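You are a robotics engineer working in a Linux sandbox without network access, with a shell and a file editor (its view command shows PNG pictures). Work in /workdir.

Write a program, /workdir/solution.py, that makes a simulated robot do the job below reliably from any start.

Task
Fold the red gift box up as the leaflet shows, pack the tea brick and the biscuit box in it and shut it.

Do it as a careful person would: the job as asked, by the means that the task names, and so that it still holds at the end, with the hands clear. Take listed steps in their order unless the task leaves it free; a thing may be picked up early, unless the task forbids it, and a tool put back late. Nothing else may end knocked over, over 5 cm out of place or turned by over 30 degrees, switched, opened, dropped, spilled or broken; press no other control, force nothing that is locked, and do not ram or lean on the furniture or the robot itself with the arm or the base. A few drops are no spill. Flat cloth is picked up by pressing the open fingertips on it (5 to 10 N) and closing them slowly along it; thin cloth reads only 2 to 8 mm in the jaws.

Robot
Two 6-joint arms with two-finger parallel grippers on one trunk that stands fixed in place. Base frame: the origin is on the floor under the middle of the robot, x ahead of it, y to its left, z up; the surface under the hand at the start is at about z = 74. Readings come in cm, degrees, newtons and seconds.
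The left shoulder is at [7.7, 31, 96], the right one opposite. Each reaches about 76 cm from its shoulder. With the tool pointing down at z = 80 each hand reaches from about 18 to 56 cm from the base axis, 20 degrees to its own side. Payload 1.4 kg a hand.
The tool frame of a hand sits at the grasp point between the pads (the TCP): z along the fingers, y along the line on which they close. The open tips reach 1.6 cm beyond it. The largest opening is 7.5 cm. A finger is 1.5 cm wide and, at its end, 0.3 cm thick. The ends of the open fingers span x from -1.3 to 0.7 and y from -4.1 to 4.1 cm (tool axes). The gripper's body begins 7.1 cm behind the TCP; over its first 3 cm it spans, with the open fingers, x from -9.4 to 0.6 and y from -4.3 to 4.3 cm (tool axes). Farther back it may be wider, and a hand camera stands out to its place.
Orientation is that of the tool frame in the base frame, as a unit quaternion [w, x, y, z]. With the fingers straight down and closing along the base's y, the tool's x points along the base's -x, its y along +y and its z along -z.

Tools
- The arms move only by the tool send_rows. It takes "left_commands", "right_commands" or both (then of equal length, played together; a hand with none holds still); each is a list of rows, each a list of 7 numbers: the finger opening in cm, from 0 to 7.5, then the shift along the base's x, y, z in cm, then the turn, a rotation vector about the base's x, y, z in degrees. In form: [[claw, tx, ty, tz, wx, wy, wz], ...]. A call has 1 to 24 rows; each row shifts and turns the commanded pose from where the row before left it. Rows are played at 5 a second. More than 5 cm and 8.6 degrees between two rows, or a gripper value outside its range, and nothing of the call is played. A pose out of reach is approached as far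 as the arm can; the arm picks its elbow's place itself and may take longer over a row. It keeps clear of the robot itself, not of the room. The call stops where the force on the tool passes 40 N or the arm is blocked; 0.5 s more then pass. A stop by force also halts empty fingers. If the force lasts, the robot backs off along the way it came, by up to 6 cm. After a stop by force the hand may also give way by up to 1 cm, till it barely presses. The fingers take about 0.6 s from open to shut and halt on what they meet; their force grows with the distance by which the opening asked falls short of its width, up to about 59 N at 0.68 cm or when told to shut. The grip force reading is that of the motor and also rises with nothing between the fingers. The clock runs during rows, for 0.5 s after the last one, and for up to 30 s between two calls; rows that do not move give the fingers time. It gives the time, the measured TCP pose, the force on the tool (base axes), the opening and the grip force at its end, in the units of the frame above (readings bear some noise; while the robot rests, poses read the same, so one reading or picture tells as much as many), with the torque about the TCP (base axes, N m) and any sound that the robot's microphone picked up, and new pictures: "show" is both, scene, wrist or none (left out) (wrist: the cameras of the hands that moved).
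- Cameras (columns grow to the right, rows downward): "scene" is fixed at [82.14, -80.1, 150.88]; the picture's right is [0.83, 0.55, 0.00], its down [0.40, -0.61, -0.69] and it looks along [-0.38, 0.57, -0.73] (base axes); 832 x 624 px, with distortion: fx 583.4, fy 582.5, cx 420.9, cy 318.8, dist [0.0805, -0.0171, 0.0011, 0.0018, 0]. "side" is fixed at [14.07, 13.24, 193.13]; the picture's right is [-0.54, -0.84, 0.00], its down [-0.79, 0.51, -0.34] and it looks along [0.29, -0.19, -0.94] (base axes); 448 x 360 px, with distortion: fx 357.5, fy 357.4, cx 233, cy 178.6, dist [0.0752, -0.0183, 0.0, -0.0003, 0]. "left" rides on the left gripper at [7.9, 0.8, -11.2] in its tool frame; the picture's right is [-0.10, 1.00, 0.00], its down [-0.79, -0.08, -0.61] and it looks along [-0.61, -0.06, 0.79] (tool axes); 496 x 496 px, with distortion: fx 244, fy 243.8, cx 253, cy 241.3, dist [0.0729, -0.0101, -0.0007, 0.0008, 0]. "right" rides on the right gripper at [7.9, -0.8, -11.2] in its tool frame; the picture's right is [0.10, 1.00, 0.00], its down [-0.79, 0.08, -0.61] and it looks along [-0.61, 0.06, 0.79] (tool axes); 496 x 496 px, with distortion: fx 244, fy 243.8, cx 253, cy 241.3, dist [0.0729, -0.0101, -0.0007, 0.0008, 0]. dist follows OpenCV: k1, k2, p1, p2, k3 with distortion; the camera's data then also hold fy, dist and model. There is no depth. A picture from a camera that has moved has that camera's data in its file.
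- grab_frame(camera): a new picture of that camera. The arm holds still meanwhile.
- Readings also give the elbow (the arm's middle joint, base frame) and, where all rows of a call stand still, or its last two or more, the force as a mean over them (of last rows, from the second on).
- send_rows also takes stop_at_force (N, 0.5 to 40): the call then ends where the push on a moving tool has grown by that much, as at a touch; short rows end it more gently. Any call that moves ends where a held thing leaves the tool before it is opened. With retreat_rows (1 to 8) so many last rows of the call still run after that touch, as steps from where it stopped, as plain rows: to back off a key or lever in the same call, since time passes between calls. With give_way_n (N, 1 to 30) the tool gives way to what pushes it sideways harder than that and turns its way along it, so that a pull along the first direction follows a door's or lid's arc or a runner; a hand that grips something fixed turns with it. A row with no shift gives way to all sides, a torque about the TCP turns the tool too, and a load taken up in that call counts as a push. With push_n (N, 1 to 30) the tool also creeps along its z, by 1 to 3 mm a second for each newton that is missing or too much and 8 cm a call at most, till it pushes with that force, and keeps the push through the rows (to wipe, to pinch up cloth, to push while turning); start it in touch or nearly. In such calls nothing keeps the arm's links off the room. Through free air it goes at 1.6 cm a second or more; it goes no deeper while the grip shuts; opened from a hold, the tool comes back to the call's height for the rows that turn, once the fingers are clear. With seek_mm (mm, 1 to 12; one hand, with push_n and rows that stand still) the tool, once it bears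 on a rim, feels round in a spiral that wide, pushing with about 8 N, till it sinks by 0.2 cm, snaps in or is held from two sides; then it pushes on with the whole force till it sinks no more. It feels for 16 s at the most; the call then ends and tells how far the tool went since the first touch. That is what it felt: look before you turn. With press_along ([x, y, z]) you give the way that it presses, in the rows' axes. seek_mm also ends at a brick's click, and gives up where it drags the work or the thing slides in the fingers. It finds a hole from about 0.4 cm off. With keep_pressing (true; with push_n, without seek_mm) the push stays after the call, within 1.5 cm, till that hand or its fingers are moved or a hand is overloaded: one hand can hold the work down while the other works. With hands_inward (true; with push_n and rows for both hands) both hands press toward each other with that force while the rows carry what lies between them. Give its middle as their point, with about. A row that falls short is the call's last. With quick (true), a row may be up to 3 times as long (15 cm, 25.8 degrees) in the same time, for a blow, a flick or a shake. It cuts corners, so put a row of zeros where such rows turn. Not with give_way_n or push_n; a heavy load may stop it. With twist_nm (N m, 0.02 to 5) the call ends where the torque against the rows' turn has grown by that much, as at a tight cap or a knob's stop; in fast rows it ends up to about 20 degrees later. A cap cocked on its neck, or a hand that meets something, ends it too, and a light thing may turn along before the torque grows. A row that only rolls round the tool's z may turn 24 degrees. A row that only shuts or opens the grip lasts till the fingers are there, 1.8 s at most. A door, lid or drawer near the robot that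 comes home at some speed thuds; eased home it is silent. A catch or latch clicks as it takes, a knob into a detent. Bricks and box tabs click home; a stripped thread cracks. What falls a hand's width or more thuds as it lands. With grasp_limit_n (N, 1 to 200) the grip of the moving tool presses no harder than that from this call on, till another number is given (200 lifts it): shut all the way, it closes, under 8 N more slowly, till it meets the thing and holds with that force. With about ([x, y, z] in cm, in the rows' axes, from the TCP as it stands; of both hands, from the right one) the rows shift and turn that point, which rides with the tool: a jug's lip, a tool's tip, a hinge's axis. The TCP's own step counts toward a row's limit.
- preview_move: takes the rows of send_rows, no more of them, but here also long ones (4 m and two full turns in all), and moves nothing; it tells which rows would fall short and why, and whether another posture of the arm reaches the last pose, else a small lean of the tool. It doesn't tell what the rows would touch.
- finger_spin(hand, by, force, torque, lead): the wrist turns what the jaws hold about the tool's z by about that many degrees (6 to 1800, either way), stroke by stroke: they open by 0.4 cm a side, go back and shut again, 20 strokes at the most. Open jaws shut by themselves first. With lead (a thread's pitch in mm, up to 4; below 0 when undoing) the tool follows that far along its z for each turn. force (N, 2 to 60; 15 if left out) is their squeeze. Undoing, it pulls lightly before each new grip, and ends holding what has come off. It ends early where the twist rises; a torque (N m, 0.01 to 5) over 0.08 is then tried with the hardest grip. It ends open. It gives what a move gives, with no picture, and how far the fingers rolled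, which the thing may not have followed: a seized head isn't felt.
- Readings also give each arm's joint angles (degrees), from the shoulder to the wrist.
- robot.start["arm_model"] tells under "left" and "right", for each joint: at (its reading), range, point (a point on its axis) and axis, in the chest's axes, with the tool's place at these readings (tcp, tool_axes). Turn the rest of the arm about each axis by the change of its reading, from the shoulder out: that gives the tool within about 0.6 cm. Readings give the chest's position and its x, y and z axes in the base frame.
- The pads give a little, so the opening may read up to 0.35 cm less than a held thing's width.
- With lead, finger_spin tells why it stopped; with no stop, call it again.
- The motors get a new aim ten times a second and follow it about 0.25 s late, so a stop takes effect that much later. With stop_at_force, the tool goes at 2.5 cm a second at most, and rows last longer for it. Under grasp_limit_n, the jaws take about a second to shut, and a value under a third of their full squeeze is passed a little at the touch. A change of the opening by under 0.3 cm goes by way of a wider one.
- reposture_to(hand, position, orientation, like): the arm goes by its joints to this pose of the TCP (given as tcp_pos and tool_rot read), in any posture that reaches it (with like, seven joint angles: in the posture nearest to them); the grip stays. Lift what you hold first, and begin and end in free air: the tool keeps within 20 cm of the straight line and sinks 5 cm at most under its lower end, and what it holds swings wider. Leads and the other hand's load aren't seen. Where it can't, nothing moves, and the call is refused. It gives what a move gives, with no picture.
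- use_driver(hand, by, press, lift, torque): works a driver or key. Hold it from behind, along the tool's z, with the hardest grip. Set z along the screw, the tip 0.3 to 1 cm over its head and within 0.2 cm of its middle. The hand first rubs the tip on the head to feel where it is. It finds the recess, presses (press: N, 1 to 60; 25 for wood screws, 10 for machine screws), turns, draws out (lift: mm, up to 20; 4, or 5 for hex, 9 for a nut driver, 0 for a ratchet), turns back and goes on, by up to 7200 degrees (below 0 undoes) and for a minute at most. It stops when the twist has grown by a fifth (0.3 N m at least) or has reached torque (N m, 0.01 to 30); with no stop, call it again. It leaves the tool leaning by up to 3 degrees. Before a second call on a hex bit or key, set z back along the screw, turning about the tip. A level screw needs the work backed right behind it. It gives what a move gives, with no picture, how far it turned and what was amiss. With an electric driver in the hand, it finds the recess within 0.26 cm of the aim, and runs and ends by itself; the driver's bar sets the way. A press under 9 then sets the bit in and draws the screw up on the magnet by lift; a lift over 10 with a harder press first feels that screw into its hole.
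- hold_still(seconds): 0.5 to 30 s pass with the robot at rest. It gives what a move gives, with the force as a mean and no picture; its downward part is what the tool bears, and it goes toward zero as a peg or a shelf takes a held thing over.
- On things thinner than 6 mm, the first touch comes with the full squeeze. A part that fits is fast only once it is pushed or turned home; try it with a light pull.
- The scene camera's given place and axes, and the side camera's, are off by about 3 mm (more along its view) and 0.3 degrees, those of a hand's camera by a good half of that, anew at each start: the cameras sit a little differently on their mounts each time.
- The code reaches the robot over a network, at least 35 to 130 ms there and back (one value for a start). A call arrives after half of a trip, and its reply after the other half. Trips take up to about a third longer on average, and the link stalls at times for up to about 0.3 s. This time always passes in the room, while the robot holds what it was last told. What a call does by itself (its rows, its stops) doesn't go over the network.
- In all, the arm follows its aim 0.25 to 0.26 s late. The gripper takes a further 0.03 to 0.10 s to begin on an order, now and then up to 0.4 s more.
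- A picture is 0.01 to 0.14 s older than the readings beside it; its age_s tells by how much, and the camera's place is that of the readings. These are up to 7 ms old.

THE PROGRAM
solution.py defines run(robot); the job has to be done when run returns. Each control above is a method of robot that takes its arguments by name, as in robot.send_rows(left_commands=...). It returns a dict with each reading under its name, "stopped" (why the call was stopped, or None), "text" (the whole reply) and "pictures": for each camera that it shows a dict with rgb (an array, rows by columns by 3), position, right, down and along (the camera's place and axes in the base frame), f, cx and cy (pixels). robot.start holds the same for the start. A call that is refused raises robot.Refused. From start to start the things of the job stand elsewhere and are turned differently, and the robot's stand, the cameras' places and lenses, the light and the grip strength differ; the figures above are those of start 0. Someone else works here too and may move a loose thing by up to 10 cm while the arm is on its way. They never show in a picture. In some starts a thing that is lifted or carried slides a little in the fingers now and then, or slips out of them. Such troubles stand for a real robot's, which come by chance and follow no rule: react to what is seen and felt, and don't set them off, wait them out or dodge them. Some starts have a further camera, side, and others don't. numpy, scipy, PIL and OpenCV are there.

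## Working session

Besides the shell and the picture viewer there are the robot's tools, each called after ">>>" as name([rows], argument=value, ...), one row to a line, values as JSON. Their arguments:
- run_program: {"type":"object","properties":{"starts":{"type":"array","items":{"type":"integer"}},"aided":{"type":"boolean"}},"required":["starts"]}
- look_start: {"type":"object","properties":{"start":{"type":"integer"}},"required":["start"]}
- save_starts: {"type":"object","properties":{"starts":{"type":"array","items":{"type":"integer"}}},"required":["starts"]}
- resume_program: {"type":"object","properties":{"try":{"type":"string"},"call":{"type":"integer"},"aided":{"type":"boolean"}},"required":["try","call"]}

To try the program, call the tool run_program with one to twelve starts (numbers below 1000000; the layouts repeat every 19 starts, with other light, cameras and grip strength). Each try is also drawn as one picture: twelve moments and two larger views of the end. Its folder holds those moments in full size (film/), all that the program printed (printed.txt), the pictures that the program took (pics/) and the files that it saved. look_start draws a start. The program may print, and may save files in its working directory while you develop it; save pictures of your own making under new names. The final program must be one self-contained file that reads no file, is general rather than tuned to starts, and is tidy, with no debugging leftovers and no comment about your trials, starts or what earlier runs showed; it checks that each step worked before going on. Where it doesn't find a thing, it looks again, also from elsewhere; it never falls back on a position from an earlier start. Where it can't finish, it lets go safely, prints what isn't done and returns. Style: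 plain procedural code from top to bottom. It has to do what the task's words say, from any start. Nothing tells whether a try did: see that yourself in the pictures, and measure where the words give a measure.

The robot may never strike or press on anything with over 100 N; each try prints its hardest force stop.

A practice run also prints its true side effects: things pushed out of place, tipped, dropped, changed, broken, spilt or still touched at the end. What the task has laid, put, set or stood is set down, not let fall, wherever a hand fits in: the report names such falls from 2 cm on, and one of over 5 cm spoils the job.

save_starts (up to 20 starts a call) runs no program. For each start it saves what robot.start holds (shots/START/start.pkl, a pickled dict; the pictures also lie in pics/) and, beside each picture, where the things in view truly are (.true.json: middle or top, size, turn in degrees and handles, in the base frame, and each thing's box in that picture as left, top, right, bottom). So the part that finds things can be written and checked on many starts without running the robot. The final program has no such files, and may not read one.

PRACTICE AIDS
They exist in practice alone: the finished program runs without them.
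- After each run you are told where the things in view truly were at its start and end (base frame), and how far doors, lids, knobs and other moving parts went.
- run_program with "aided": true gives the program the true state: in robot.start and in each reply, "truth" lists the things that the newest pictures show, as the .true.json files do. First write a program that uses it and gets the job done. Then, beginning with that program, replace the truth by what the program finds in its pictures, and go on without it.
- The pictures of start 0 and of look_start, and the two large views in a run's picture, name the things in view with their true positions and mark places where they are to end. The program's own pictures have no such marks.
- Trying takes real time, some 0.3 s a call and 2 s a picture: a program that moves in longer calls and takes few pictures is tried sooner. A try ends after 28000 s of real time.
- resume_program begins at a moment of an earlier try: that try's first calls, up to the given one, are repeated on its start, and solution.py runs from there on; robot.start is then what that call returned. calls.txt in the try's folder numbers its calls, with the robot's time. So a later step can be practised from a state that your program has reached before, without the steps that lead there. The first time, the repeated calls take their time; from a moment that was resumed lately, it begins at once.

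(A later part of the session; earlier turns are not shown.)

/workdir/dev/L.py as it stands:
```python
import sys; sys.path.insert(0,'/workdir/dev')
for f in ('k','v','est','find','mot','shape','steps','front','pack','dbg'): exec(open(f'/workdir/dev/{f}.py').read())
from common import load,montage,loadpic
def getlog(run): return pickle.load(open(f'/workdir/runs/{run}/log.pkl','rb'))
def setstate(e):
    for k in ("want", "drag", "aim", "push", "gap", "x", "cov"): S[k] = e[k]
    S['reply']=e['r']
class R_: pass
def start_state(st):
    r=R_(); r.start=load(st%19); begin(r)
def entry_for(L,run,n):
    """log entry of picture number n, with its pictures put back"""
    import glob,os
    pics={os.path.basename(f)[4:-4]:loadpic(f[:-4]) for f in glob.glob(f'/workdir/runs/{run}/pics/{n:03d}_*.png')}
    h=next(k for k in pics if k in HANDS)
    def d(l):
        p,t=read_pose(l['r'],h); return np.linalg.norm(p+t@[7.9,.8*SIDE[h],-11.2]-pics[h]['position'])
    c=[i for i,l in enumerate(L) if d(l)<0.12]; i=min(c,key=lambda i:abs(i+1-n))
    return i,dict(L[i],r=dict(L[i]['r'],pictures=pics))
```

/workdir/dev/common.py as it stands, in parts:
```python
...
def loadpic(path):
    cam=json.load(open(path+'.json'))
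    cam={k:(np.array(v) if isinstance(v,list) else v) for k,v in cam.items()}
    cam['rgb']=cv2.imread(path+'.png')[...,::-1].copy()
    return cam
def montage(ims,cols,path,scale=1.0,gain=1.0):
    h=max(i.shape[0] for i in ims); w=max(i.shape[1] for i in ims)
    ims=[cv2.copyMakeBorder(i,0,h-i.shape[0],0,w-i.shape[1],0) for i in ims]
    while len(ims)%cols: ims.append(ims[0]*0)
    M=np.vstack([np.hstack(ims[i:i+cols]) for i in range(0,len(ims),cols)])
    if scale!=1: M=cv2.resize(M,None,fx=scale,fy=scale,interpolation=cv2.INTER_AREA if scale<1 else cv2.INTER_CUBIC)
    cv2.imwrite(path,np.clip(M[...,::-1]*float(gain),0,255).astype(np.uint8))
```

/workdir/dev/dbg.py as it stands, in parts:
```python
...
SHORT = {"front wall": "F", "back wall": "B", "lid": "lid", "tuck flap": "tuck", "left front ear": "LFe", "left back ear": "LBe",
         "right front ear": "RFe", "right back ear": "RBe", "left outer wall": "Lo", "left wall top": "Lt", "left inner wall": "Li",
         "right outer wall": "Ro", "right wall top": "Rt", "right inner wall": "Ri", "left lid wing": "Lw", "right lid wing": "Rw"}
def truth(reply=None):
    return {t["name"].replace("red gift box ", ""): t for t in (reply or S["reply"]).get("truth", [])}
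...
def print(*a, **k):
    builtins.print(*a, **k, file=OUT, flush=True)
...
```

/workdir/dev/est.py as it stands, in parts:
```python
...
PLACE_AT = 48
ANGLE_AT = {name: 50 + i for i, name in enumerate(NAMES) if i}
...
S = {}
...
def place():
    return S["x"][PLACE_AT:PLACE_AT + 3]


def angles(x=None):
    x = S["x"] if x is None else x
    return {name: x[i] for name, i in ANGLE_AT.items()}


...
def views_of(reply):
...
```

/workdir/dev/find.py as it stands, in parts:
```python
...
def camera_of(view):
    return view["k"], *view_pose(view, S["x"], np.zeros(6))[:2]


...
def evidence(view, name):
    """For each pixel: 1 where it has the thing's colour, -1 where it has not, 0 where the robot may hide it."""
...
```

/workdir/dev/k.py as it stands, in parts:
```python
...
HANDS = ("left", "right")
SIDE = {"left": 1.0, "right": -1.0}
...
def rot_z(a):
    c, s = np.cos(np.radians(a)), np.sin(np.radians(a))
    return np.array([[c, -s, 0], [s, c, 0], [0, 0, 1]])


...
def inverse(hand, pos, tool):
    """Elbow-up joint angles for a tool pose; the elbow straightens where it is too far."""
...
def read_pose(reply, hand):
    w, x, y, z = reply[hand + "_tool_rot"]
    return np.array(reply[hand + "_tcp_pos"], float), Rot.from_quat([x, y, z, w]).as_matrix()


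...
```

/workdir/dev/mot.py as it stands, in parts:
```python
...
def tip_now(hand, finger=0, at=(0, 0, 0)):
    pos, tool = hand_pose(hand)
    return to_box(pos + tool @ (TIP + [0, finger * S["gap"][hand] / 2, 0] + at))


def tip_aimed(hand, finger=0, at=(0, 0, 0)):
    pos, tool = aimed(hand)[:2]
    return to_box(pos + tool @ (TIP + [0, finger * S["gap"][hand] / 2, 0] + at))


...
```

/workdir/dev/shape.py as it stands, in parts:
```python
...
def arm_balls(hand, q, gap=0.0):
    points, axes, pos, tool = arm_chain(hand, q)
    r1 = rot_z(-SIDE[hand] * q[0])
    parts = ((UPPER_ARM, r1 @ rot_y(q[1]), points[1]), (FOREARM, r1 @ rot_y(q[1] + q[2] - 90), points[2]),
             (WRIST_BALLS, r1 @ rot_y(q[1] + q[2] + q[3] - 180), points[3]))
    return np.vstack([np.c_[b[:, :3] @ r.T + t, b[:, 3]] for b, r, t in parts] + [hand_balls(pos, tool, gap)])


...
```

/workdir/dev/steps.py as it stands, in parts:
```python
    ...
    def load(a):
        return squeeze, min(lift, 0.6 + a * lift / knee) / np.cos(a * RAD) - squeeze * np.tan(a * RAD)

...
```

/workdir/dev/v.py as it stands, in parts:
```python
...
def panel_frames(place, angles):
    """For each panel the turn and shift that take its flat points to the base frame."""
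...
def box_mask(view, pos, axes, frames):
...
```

```bash
cd /workdir; cat > /tmp/t.py <<'E'
exec(open('/workdir/dev/L.py').read())
run,a,b,h=sys.argv[1],int(sys.argv[2]),int(sys.argv[3]),sys.argv[4]; keys=sys.argv[5].split(',')
start_state(int(run.split('start')[1])); L=getlog(run)
for i in range(a,b+1):
    setstate(L[i-1]); T=truth(); bx=T.get('red gift box'); r=S['reply']
    print(i,np.round(tip_aimed(h),1),np.round(tip_now(h)-tip_aimed(h),1),'P',np.round(rot_z(-place()[2])@S['push'][h]),'F',np.round(rot_z(-place()[2])@r[h+'_ft_force']),'g%.1f/%.2f/%.0f'%(S['gap'][h],r[h+'_finger_gap'],r[h+'_grip_force']),' '.join('%s=%.0f'%(SHORT[k],t['now']) for k,t in sorted(T.items()) if k in SHORT and SHORT[k] in keys),bx and (*bx['centre'],bx['yaw']+90,bx.get('tilt')))
E
python3 /tmp/t.py 060_start23 211 217 right F,B,RFe,RBe,Ro,Rt,Ri;echo; python3 /tmp/t.py 060_start27 210 218 right F,B,RFe,RBe,Ro,Rt,Ri; echo; python3 /tmp/t.py 060_start32 209 217 right F,B,RFe,RBe,Ro,Rt,Ri; cat runs/060_start27/film/* 2>/dev/null | head -c 0; ls runs/060_start27/film
```

```text
211 [-0.4 -8.   3.5] [-0.   0.2  0.3] P [ 0.  1. -2.] F [-1. -5.  3.] g3.9/3.93/2 B=89 F=85 RBe=92 RFe=91 Ri=42 Ro=90 Rt=94 (37.6, 10.7, 74.1, 1.0, 0)
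212 [-0.4 -8.   3.5] [-0.   0.2  0.2] P [ 0.  1. -2.] F [-2. -4.  4.] g3.9/3.92/1 B=89 F=86 RBe=92 RFe=91 Ri=40 Ro=90 Rt=96 (37.6, 10.7, 74.1, 1.0, 0)
213 [-0.6 -8.6  2.4] [0.3 0.3 0.4] P [-0.  0. -2.] F [-0.  1.  5.] g2.5/2.45/1 B=89 F=86 RBe=92 RFe=90 Ri=61 Ro=90 Rt=99 (37.6, 10.8, 74.1, 1.0, 0)
214 [-0.4 -9.5  1.7] [0.2 0.8 1.1] P [ 0.  0. -5.] F [-1.  0.  9.] g1.7/1.82/10 B=89 F=86 RBe=91 RFe=90 Ri=84 Ro=89 Rt=83 (37.6, 10.8, 74.1, 1.0, 0)
215 [-0.4 -9.5  1.7] [0.2 0.4 1. ] P [ 0.  0. -5.] F [-1.  1.  7.] g0.8/0.92/8 B=89 F=86 RBe=90 RFe=90 Ri=106 Ro=90 Rt=74 (37.7, 10.9, 74.1, 1.0, 0)
216 [-0.4 -9.5  1.7] [0.1 0.3 0.5] P [  0.   0. -15.] F [-2.  0. 16.] g0.8/0.93/10 B=89 F=86 RBe=90 RFe=90 Ri=100 Ro=90 Rt=81 (37.7, 10.9, 74.2, 1.0, 0)
217 [-0.2 -9.7  1.7] [-0.2 -0.  -0.4] P [ 0.  0. -3.] F [-1. -2.  2.] g1.3/1.34/0 B=89 F=86 RBe=90 RFe=90 Ri=99 Ro=90 Rt=82 (37.7, 10.8, 74.1, 1.0, 0)

210 [-0.4 -8.   3.5] [-0.3  0.2  0. ] P [-0.  1. -2.] F [-2. -2.  3.] g3.9/3.93/1 B=89 F=88 RBe=93 RFe=92 Ri=38 Ro=90 Rt=99 (37.4, 10.9, 74.1, 0.0, 0)
211 [-0.4 -8.   3.5] [-0.3  0.2  0. ] P [-0.  1. -2.] F [-1. -4.  3.] g3.9/3.94/2 B=89 F=88 RBe=92 RFe=92 Ri=38 Ro=90 Rt=99 (37.4, 10.9, 74.1, 0.0, 0)
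212 [-0.6 -8.7  2.4] [0.1 0.3 0.2] P [-0.  0. -2.] F [-1.  1.  4.] g2.5/2.48/1 B=89 F=88 RBe=92 RFe=91 Ri=60 Ro=90 Rt=99 (37.5, 11.1, 74.1, 0.0, 0)
213 [-0.4 -9.5  1.7] [-0.1  0.8  0.9] P [ 0.  0. -5.] F [-1.  1. 10.] g1.7/1.93/15 B=89 F=88 RBe=90 RFe=89 Ri=78 Ro=89 Rt=87 (37.5, 11.1, 74.1, 0.0, 0)
214 [-0.4 -9.5  1.7] [-0.1  0.8  0.9] P [ 0.  0. -5.] F [-2. -1. 12.] g0.8/1.73/49 B=89 F=88 RBe=90 RFe=90 Ri=88 Ro=90 Rt=80 (37.5, 11.1, 74.1, 0.0, 0)
215 [-0.4 -9.5  1.7] [-0.4  0.7  0.6] P [  0.   0. -15.] F [-4. -1. 20.] g0.8/1.61/43 B=89 F=88 RBe=90 RFe=90 Ri=92 Ro=90 Rt=77 (37.5, 11.1, 74.1, 0.0, 0)
216 [-0.2 -9.7  1.7] [-0.3  0.2  0.9] P [ 0.  0. -3.] F [-3. -5. 11.] g1.3/1.61/24 B=89 F=88 RBe=90 RFe=90 Ri=93 Ro=90 Rt=76 (37.5, 11.1, 74.1, 0.0, 0)
217 [-0.5 -9.5  8. ] [-0.3 -0.2 -0.8] P [0. 0. 0.] F [-1. -1.  0.] g0.0/0.02/44 B=89 RBe=89 RFe=89 Ri=51 Ro=58 Rt=61 (37.4, 11.1, 74.1, -1.0, 0)
218 [-0.5 -9.4  7.1] [-0.3 -0.3 -0.4] P [ 0.  0. -4.] F [-1.  1.  7.] g0.0/0.02/44 B=89 RBe=89 RFe=89 Ri=53 Ro=57 Rt=63 (37.4, 11.1, 74.1, -1.0, 0)

209 [-0.4 -8.   3.5] [-0.1  0.3  0.4] P [-0.  1. -2.] F [-2. -3.  3.] g3.9/3.94/1 B=88 F=88 RBe=92 RFe=92 Ri=35 Ro=90 Rt=99 (37.1, 11.9, 74.1, -1.0, 0)
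210 [-0.4 -8.   3.5] [-0.1  0.3  0.4] P [-0.  1. -2.] F [-2. -3.  3.] g3.9/3.94/1 B=88 F=88 RBe=92 RFe=91 Ri=35 Ro=90 Rt=99 (37.1, 11.9, 74.1, -1.0, 0)
211 [-0.6 -8.6  2.4] [0.2 0.3 0.6] P [ 0.  0. -2.] F [-0.  1.  5.] g2.5/2.42/1 B=88 F=88 RBe=91 RFe=91 Ri=59 Ro=90 Rt=99 (37.2, 12.0, 74.1, -1.0, 0)
212 [-0.4 -9.5  1.7] [0.  0.8 1.2] P [ 0.  0. -5.] F [-2.  1. 10.] g1.7/1.90/16 B=88 F=88 RBe=90 RFe=90 Ri=77 Ro=89 Rt=88 (37.2, 12.0, 74.1, -1.0, 0)
213 [-0.4 -9.5  1.7] [-0.   0.7  1.3] P [ 0.  0. -5.] F [-2. -0. 11.] g0.8/1.61/34 B=88 F=88 RBe=90 RFe=90 Ri=90 Ro=90 Rt=78 (37.2, 12.0, 74.1, -1.0, 0)
214 [-0.4 -9.5  1.7] [-0.1  0.6  1.1] P [  0.   0. -15.] F [-3. -2. 22.] g0.8/1.43/57 B=88 F=88 RBe=90 RFe=90 Ri=97 Ro=90 Rt=74 (37.2, 12.0, 74.1, -1.0, 0)
215 [-0.2 -9.7  1.7] [-0.   0.1  1.3] P [ 0.  0. -3.] F [-4. -6. 10.] g1.3/1.46/9 B=88 F=88 RBe=90 RFe=90 Ri=98 Ro=90 Rt=74 (37.2, 12.0, 74.1, -1.0, 0)
216 [-0.5 -9.4  8. ] [-0.4 -0.5 -0.4] P [0. 0. 0.] F [2. 2. 0.] g0.0/0.01/42 B=88 RBe=89 RFe=89 Ri=53 Ro=53 Rt=59 (37.2, 11.9, 74.1, -1.0, 0)
217 [-0.5 -9.4  7.1] [-0.4 -0.7 -0.2] P [ 0.  0. -4.] F [-1. -0.  7.] g0.0/0.01/42 B=88 RBe=89 RFe=89 Ri=56 Ro=51 Rt=62 (37.2, 11.9, 74.1, -1.0, 0)
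00_0s.png
01_22s.png
02_49s.png
03_79s.png
04_110s.png
05_134s.png
06_186s.png
07_254s.png
08_342s.png
09_391s.png
10_429s.png
11_482s.png
```

```bash
cd /workdir; python3 - <<'E'
exec(open('/workdir/dev/L.py').read())
start_state(21); L=getlog('060_start21')
for i in (109,110,111,112):
    e=L[i-1]; setstate(e); print(i,{k:v for k,v in e['r'].items() if 'reach' in k or 'stopped' in k})
    for h in HANDS:
        q=inverse(h,*e['aim'][h]); b=arm_balls(h,q); d=np.hypot(np.maximum(b[:,0]-16,0),np.maximum(b[:,2]-84,0))-b[:,3]; j=d.argmin()
        k=(np.hypot(b[:,0],b[:,1])-b[:,3]).argmin()
        print('  ',h,np.round(q),np.round(e['aim'][h][0],1),'beam',np.round(d[j],1),np.round(b[j]),'axis',np.round(b[k]))
print(S['x'][18:36])
E
grep -h -o "the arm would meet[^;]*;" runs/*/printed.txt | sort | uniq -c
```

```text
109 {'stopped': None}
   left [ -9.   1. 117.  53.  69. -55.] [34.6 32.3 92.1] beam 11.0 [ 8. 30. 98.  3.] axis [  9.  28. 122.   4.]
   right [ 51.  32. 104.  20.  77.  89.] [29.  10.9 83.9] beam 10.7 [  8. -28.  98.   3.] axis [ 15. -16. 118.   4.]
110 {'stopped': None}
   left [ -9.   1. 117.  53.  69. -55.] [34.6 32.3 92.1] beam 11.0 [ 8. 30. 98.  3.] axis [  9.  28. 122.   4.]
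   right [ 51.  41. 109.   8.  78.  89.] [28.4 10.2 76.6] beam 5.0 [21. 10. 89.  2.] axis [ 17. -14. 116.   4.]
111 {'stopped': None}
   left [ -9.   1. 117.  53.  69. -55.] [34.6 32.3 92.1] beam 11.0 [ 8. 30. 98.  3.] axis [  9.  28. 122.   4.]
   right [ 51.  44. 109.   8.  79.  89.] [27.8  9.1 74.5] beam 3.4 [20.  9. 87.  2.] axis [ 17. -13. 115.   4.]
112 {'stopped': None, 'right hand out of reach, approached as far as the arm can': "row 2 (row 2: the arm would meet the robot's body; short by 0.3 cm and 0.0 degrees)"}
   left [ -9.   1. 117.  53.  69. -55.] [34.6 32.3 92.1] beam 11.0 [ 8. 30. 98.  3.] axis [  9.  28. 122.   4.]
   right [ 51.  42. 109.   8.  77.  89.] [28.3 10.  76.1] beam 4.6 [21. 10. 89.  2.] axis [ 17. -14. 116.   4.]
[ 0.29  0.1  -0.17  1.1   0.81  2.36  0.75 -0.15 -0.24 -0.03 -0.21  0.05  0.05  0.09 -0.06  0.02 -0.12 -0.03]
      5 the arm would meet the other arm;
      3 the arm would meet the robot's body;
```

View /workdir/runs/060_start21/film/11_213s.png

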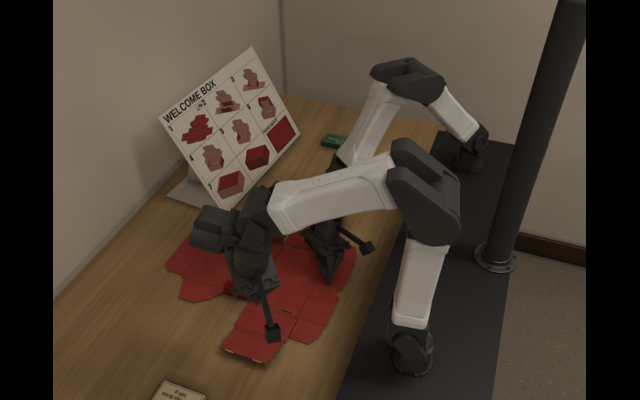

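```bash
cd /workdir; cat >> dev/find.py <<'E'


def cover(views, changes):
    """The red that the box would cover with these figures of the state changed, less the rest that it would cover."""
    x = S["x"].copy()
    x[list(changes)] = list(changes.values())
    frames, total = panel_frames(x[PLACE_AT:PLACE_AT + 3], angles(x)), 0.0
    for view in views:
        k, pos, axes = camera_of(view)
        pixel = np.linalg.norm(frames["floor"][1] - pos) / k[0, 0]
        total += cv2.mean(evidence(view, "box") * box_mask(view, pos, axes, frames))[0] / 255 * view["red"].size * pixel ** 2
    return total
E
cat > /tmp/c1.py <<'E'
exec(open('/workdir/dev/L.py').read())
import re,glob,os
SUB={'back ear left':['left back ear'],'back ear right':['right back ear'],'loosen':['front'],'front':['front','left front ear','right front ear'],'front ear left':['left front ear'],'front ear right':['right front ear'],'back wall':['back'],'bend':['right outer'],'wing left':['left wing'],'wing right':['right wing'],'tuck':['tuck'],'lid':['lid'],'roll right':['right outer'],'roll left':['left outer']}
FULL={'front':'front wall','back':'back wall','lid':'lid','tuck':'tuck flap'}
for h in HANDS: FULL.update({h+' '+k:h+' '+v for k,v in (("front ear","front ear"),("back ear","back ear"),("outer","outer wall"),("wing","lid wing"))})
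grid=np.arange(-30,151,15)
print(' '*38,' '.join('%4d'%g for g in grid))
for run in sys.argv[1:]:
    start_state(int(run.split('start')[1])); L=getlog(run); tag=None
    for line in open(f'/workdir/runs/{run}/log.txt'):
        m=re.match(r'== (.*) #',line)
        if m: tag=m.group(1)
        m=re.match(r'#(\d+) look',line)
        if m and tag in SUB:
            n=int(m.group(1)); fs=[int(os.path.basename(f)[:3]) for f in glob.glob(f'/workdir/runs/{run}/pics/*_scene.png')]
            i,e=entry_for(L,run,min(fs,key=lambda k:abs(k-n))); setstate(e); V=views_of(S['reply']); T=truth()
            for nm in SUB[tag]:
                c=np.array([cover(V,{ANGLE_AT[nm]:g}) for g in grid])
                print('%s %3d %-15s %4.0f/%4s'%(run[-2:],n,nm,angles()[nm],'%.0f'%T[FULL[nm]]['now'] if FULL[nm] in T else '?'),' '*5,' '.join('%4.0f'%v for v in c.max()-c))
E
python3 /tmp/c1.py 060_start23 060_start36
```

```text
                                        -30  -15    0   15   30   45   60   75   90  105  120  135  150
23  91 left back ear     14/  13         24   17    9    0   14   27   39   45   43   47   53   58   57
23 102 right back ear    94/  92         31   25   13    0   21   43   49   50   50   48   47   48   51
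23 116 front             -0/   0        120   45    0   43  140  274  426  569  594  593  593  594  597
23 137 front             21/  21         96   58   33    0   51  190  345  489  506  506  507  507  510
23 137 left front ear    -0/   ?         44   21    0   28   59   85   85   83   80   75   72   73   81
23 137 right front ear    0/   0         33   14    0   36   75  108  109  109  108  104  100  101  109
23 150 left front ear    88/  90         56   25    2    1    0    0    0    0    0    0    0    0    0
23 163 right front ear   -0/  -7         51   19    0    2    2    2    2    2    2    2    2    2    2
23 187 back               0/   ?        417  212    0  286  537  746  886  960  936  825  731  878 1206Traceback (most recent call last):
  File "/tmp/c1.py", line 16, in <module>
    i,e=entry_for(L,run,min(fs,key=lambda k:abs(k-n))); setstate(e); V=views_of(S['reply']); T=truth()
        ~~~~~~~~~^^^^^^^^^^^^^^^^^^^^^^^^^^^^^^^^^^^^^
  File "<string>", line 18, in entry_for
ValueError: min() iterable argument is empty
```

```bash
cd /workdir; ls runs/060_start23/pics/*.png | xargs -n1 basename | cut -c1-3 | uniq | tr '\n' ' '; echo; grep -o "^#[0-9]* look" runs/060_start23/log.txt | tr -d '#look\n'; echo; awk '{print $4}' runs/060_start23/calls.txt | sort | uniq -c
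```

```text
000 001 002 003 004 005 007 008 009 010 012 013 026 027 036 037 050 058 059 066 081 093 105 117 133 156 171 186 212 227 234 254 275 276 282 289 290 296 303 321 340 356 374 
1 2 3 4 5 7 8 9 10 42 49 50 56 69 80 91 102 116 137 150 163 187 201 208 227 247 254 261 268 275 292 310 326 343 
     13 hold_still
    330 send_rows
```

```bash
cd /workdir; cat >> dev/L.py <<'E'
def picture_map(L,run):
    """call number -> picture number"""
    import glob,os,json
    out={}; last=-1
    nums=sorted({int(os.path.basename(f)[:3]) for f in glob.glob(f'/workdir/runs/{run}/pics/*.png')})
    for n in nums[1:]:
        cams={h:json.load(open(f'/workdir/runs/{run}/pics/{n:03d}_{h}.json'))['position'] for h in HANDS if os.path.exists(f'/workdir/runs/{run}/pics/{n:03d}_{h}.json')}
        for i in range(last+1,len(L)):
            if all(np.linalg.norm(read_pose(L[i]['r'],h)[0]+read_pose(L[i]['r'],h)[1]@[7.9,.8*SIDE[h],-11.2]-c)<0.15 for h,c in cams.items()):
                out[i+1]=n; last=i; break
    return out
def with_pics(L,run,call,M):
    import glob,os
    pics={os.path.basename(f)[4:-4]:loadpic(f[:-4]) for f in glob.glob(f'/workdir/runs/{run}/pics/{M[call]:03d}_*.png')}
    setstate(dict(L[call-1],r=dict(L[call-1]['r'],pictures=pics))); S['x']=S['x'].copy(); S['cov']=S['cov'].copy()
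    return views_of(S['reply'])
E
python3 - <<'E'
s=open('/tmp/c1.py').read()
s=s.replace("L=getlog(run); tag=None","L=getlog(run); tag=None; M=picture_map(L,run)")
import re
s=re.sub(r"n=int\(m.group\(1\)\); fs=.*?T=truth\(\)","n=int(m.group(1)); V=with_pics(L,run,n,M); T=truth()",s,flags=re.S)
open('/tmp/c1.py','w').write(s)
E
python3 /tmp/c1.py 060_start23 060_start36
```

```text
                                        -30  -15    0   15   30   45   60   75   90  105  120  135  150
23  91 left back ear     94/  92         53   47   41   33   24   15   10    6    0    2   12   24   29
23 102 right back ear    94/  92         72   70   63   49   30    9    4    2    0    1    5   10   14
23 116 front             21/  21         92   73   59    0   18  156  316  465  490  489  488  489  492
23 137 front             85/  85        548  607  627  596  514  386  223   44    3    2    1    0    0
23 137 left front ear    -0/  -7         46   17    1    1    1    0    0    0    0    0    0    0    0
23 137 right front ear   -0/  -7         53   19    0    2    2    2    2    2    2    2    2    2    2
23 150 left front ear    88/  90         58   26    2    1    0    0    0    0    0    0    0    0    0
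23 163 right front ear   87/  91         67   33    3    0    0    0    0    0    0    0    0    0    0
23 187 back              45/   ?        518  475  392  277  161    0  253  446  617  580  570  739 1041
23 201 right outer       51/  51        512  468  352  185   37    0   14   26   47   73   96  103  110
23 208 right outer       51/   ?        147  125   89   42   10    0    2    2    3    3    3    3    3
23 227 right outer       89/  90         94   87   74   56   34   13   12   11    3    1    0    0    2
23 247 left outer        90/  90        161  157  145  127   88   50   34   26    6    0    1    1    2
23 292 left wing         99/  98         77   81   79   72   61   51   56   54   49   39   25   10    0
23 310 right wing        98/  98        102   92   74   52   37   21   23   23   22   19   13    6    0
23 326 tuck              51/   ?        156  152  136  111   91   67   36   16   18   10    2    0    0
23 343 lid               95/  98        508  457  403  337  266  166  107   51    3    0    1   17   49
36 111 left back ear     95/  93         76   76   72   60   42   21    8    2    0    1    5    9   13
36 122 right back ear    97/  95         38   41   44   40   31   19   14    9    1    0   11   18   22
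36 136 front             21/  20         84   65   50    0   17  132  263  389  417  433  435  437  438
36 157 front             94/  91        443  508  530  509  437  321  170   42    0    1    1    1    1
36 157 left front ear     0/ -28          0    4    5    5    6    6    6    6    6    6    6    6    6
36 157 right front ear   -0/ -28          0    4    9    9    7    6    6    6    6    5    5    5    5
36 170 left front ear    88/  91         48   22    7    2    0    0    0    0    0    0    0    0    0
36 183 right front ear   88/ -24          0   22   27   26   24   24   23   23   22   22   22   22   21
36 207 back              46/   ?        447  431  375  290  192    0  271  512  630  600  592  748  976
36 221 right outer       45/  46        370  315  219  100   33    0   51   96  142  176  196  205  212
36 228 right outer       45/   ?         37   26   18   18   11    0   14   32   45   50   51   51   51
```

```bash
cd /workdir; cat >> dev/L.py <<'E'
def overlay(V,name='box',crop=True):
    ims=[]
    for v in V:
        k,pos,axes=camera_of(v); m=box_mask(v,pos,axes,panel_frames(place(),angles())); im=np.clip(v['rgb']*1.3,0,255).astype(np.uint8); ev=evidence(v,name)
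        e=np.stack([np.clip(ev,0,1)*255,np.clip(-ev,0,1)*120,np.clip(-ev,0,1)*120],-1).astype(np.uint8)
        for a in (im,e): cv2.drawContours(a,cv2.findContours(m,cv2.RETR_LIST,cv2.CHAIN_APPROX_NONE)[0],-1,(0,255,0),1)
        ys,xs=np.nonzero(m)
        if crop and len(ys):
            c=(ys.min()+ys.max())//2,(xs.min()+xs.max())//2; r=max(np.ptp(ys),np.ptp(xs))//2+30
            im,e=[cv2.resize(cv2.copyMakeBorder(a,400,400,400,400,0)[c[0]+400-r:c[0]+400+r,c[1]+400-r:c[1]+400+r],(300,300),interpolation=cv2.INTER_AREA) for a in (im,e)]
        ims.append(np.vstack([im,e]))
    return ims
E
python3 - <<'E'
exec(open('/workdir/dev/L.py').read())
run='060_start23'; start_state(23); L=getlog(run); M=picture_map(L,run)
ims=overlay(with_pics(L,run,310,M))+overlay(with_pics(L,run,137,M))
montage(ims,6,'/tmp/m.png',0.85)
E
```

```text
(no output)
```

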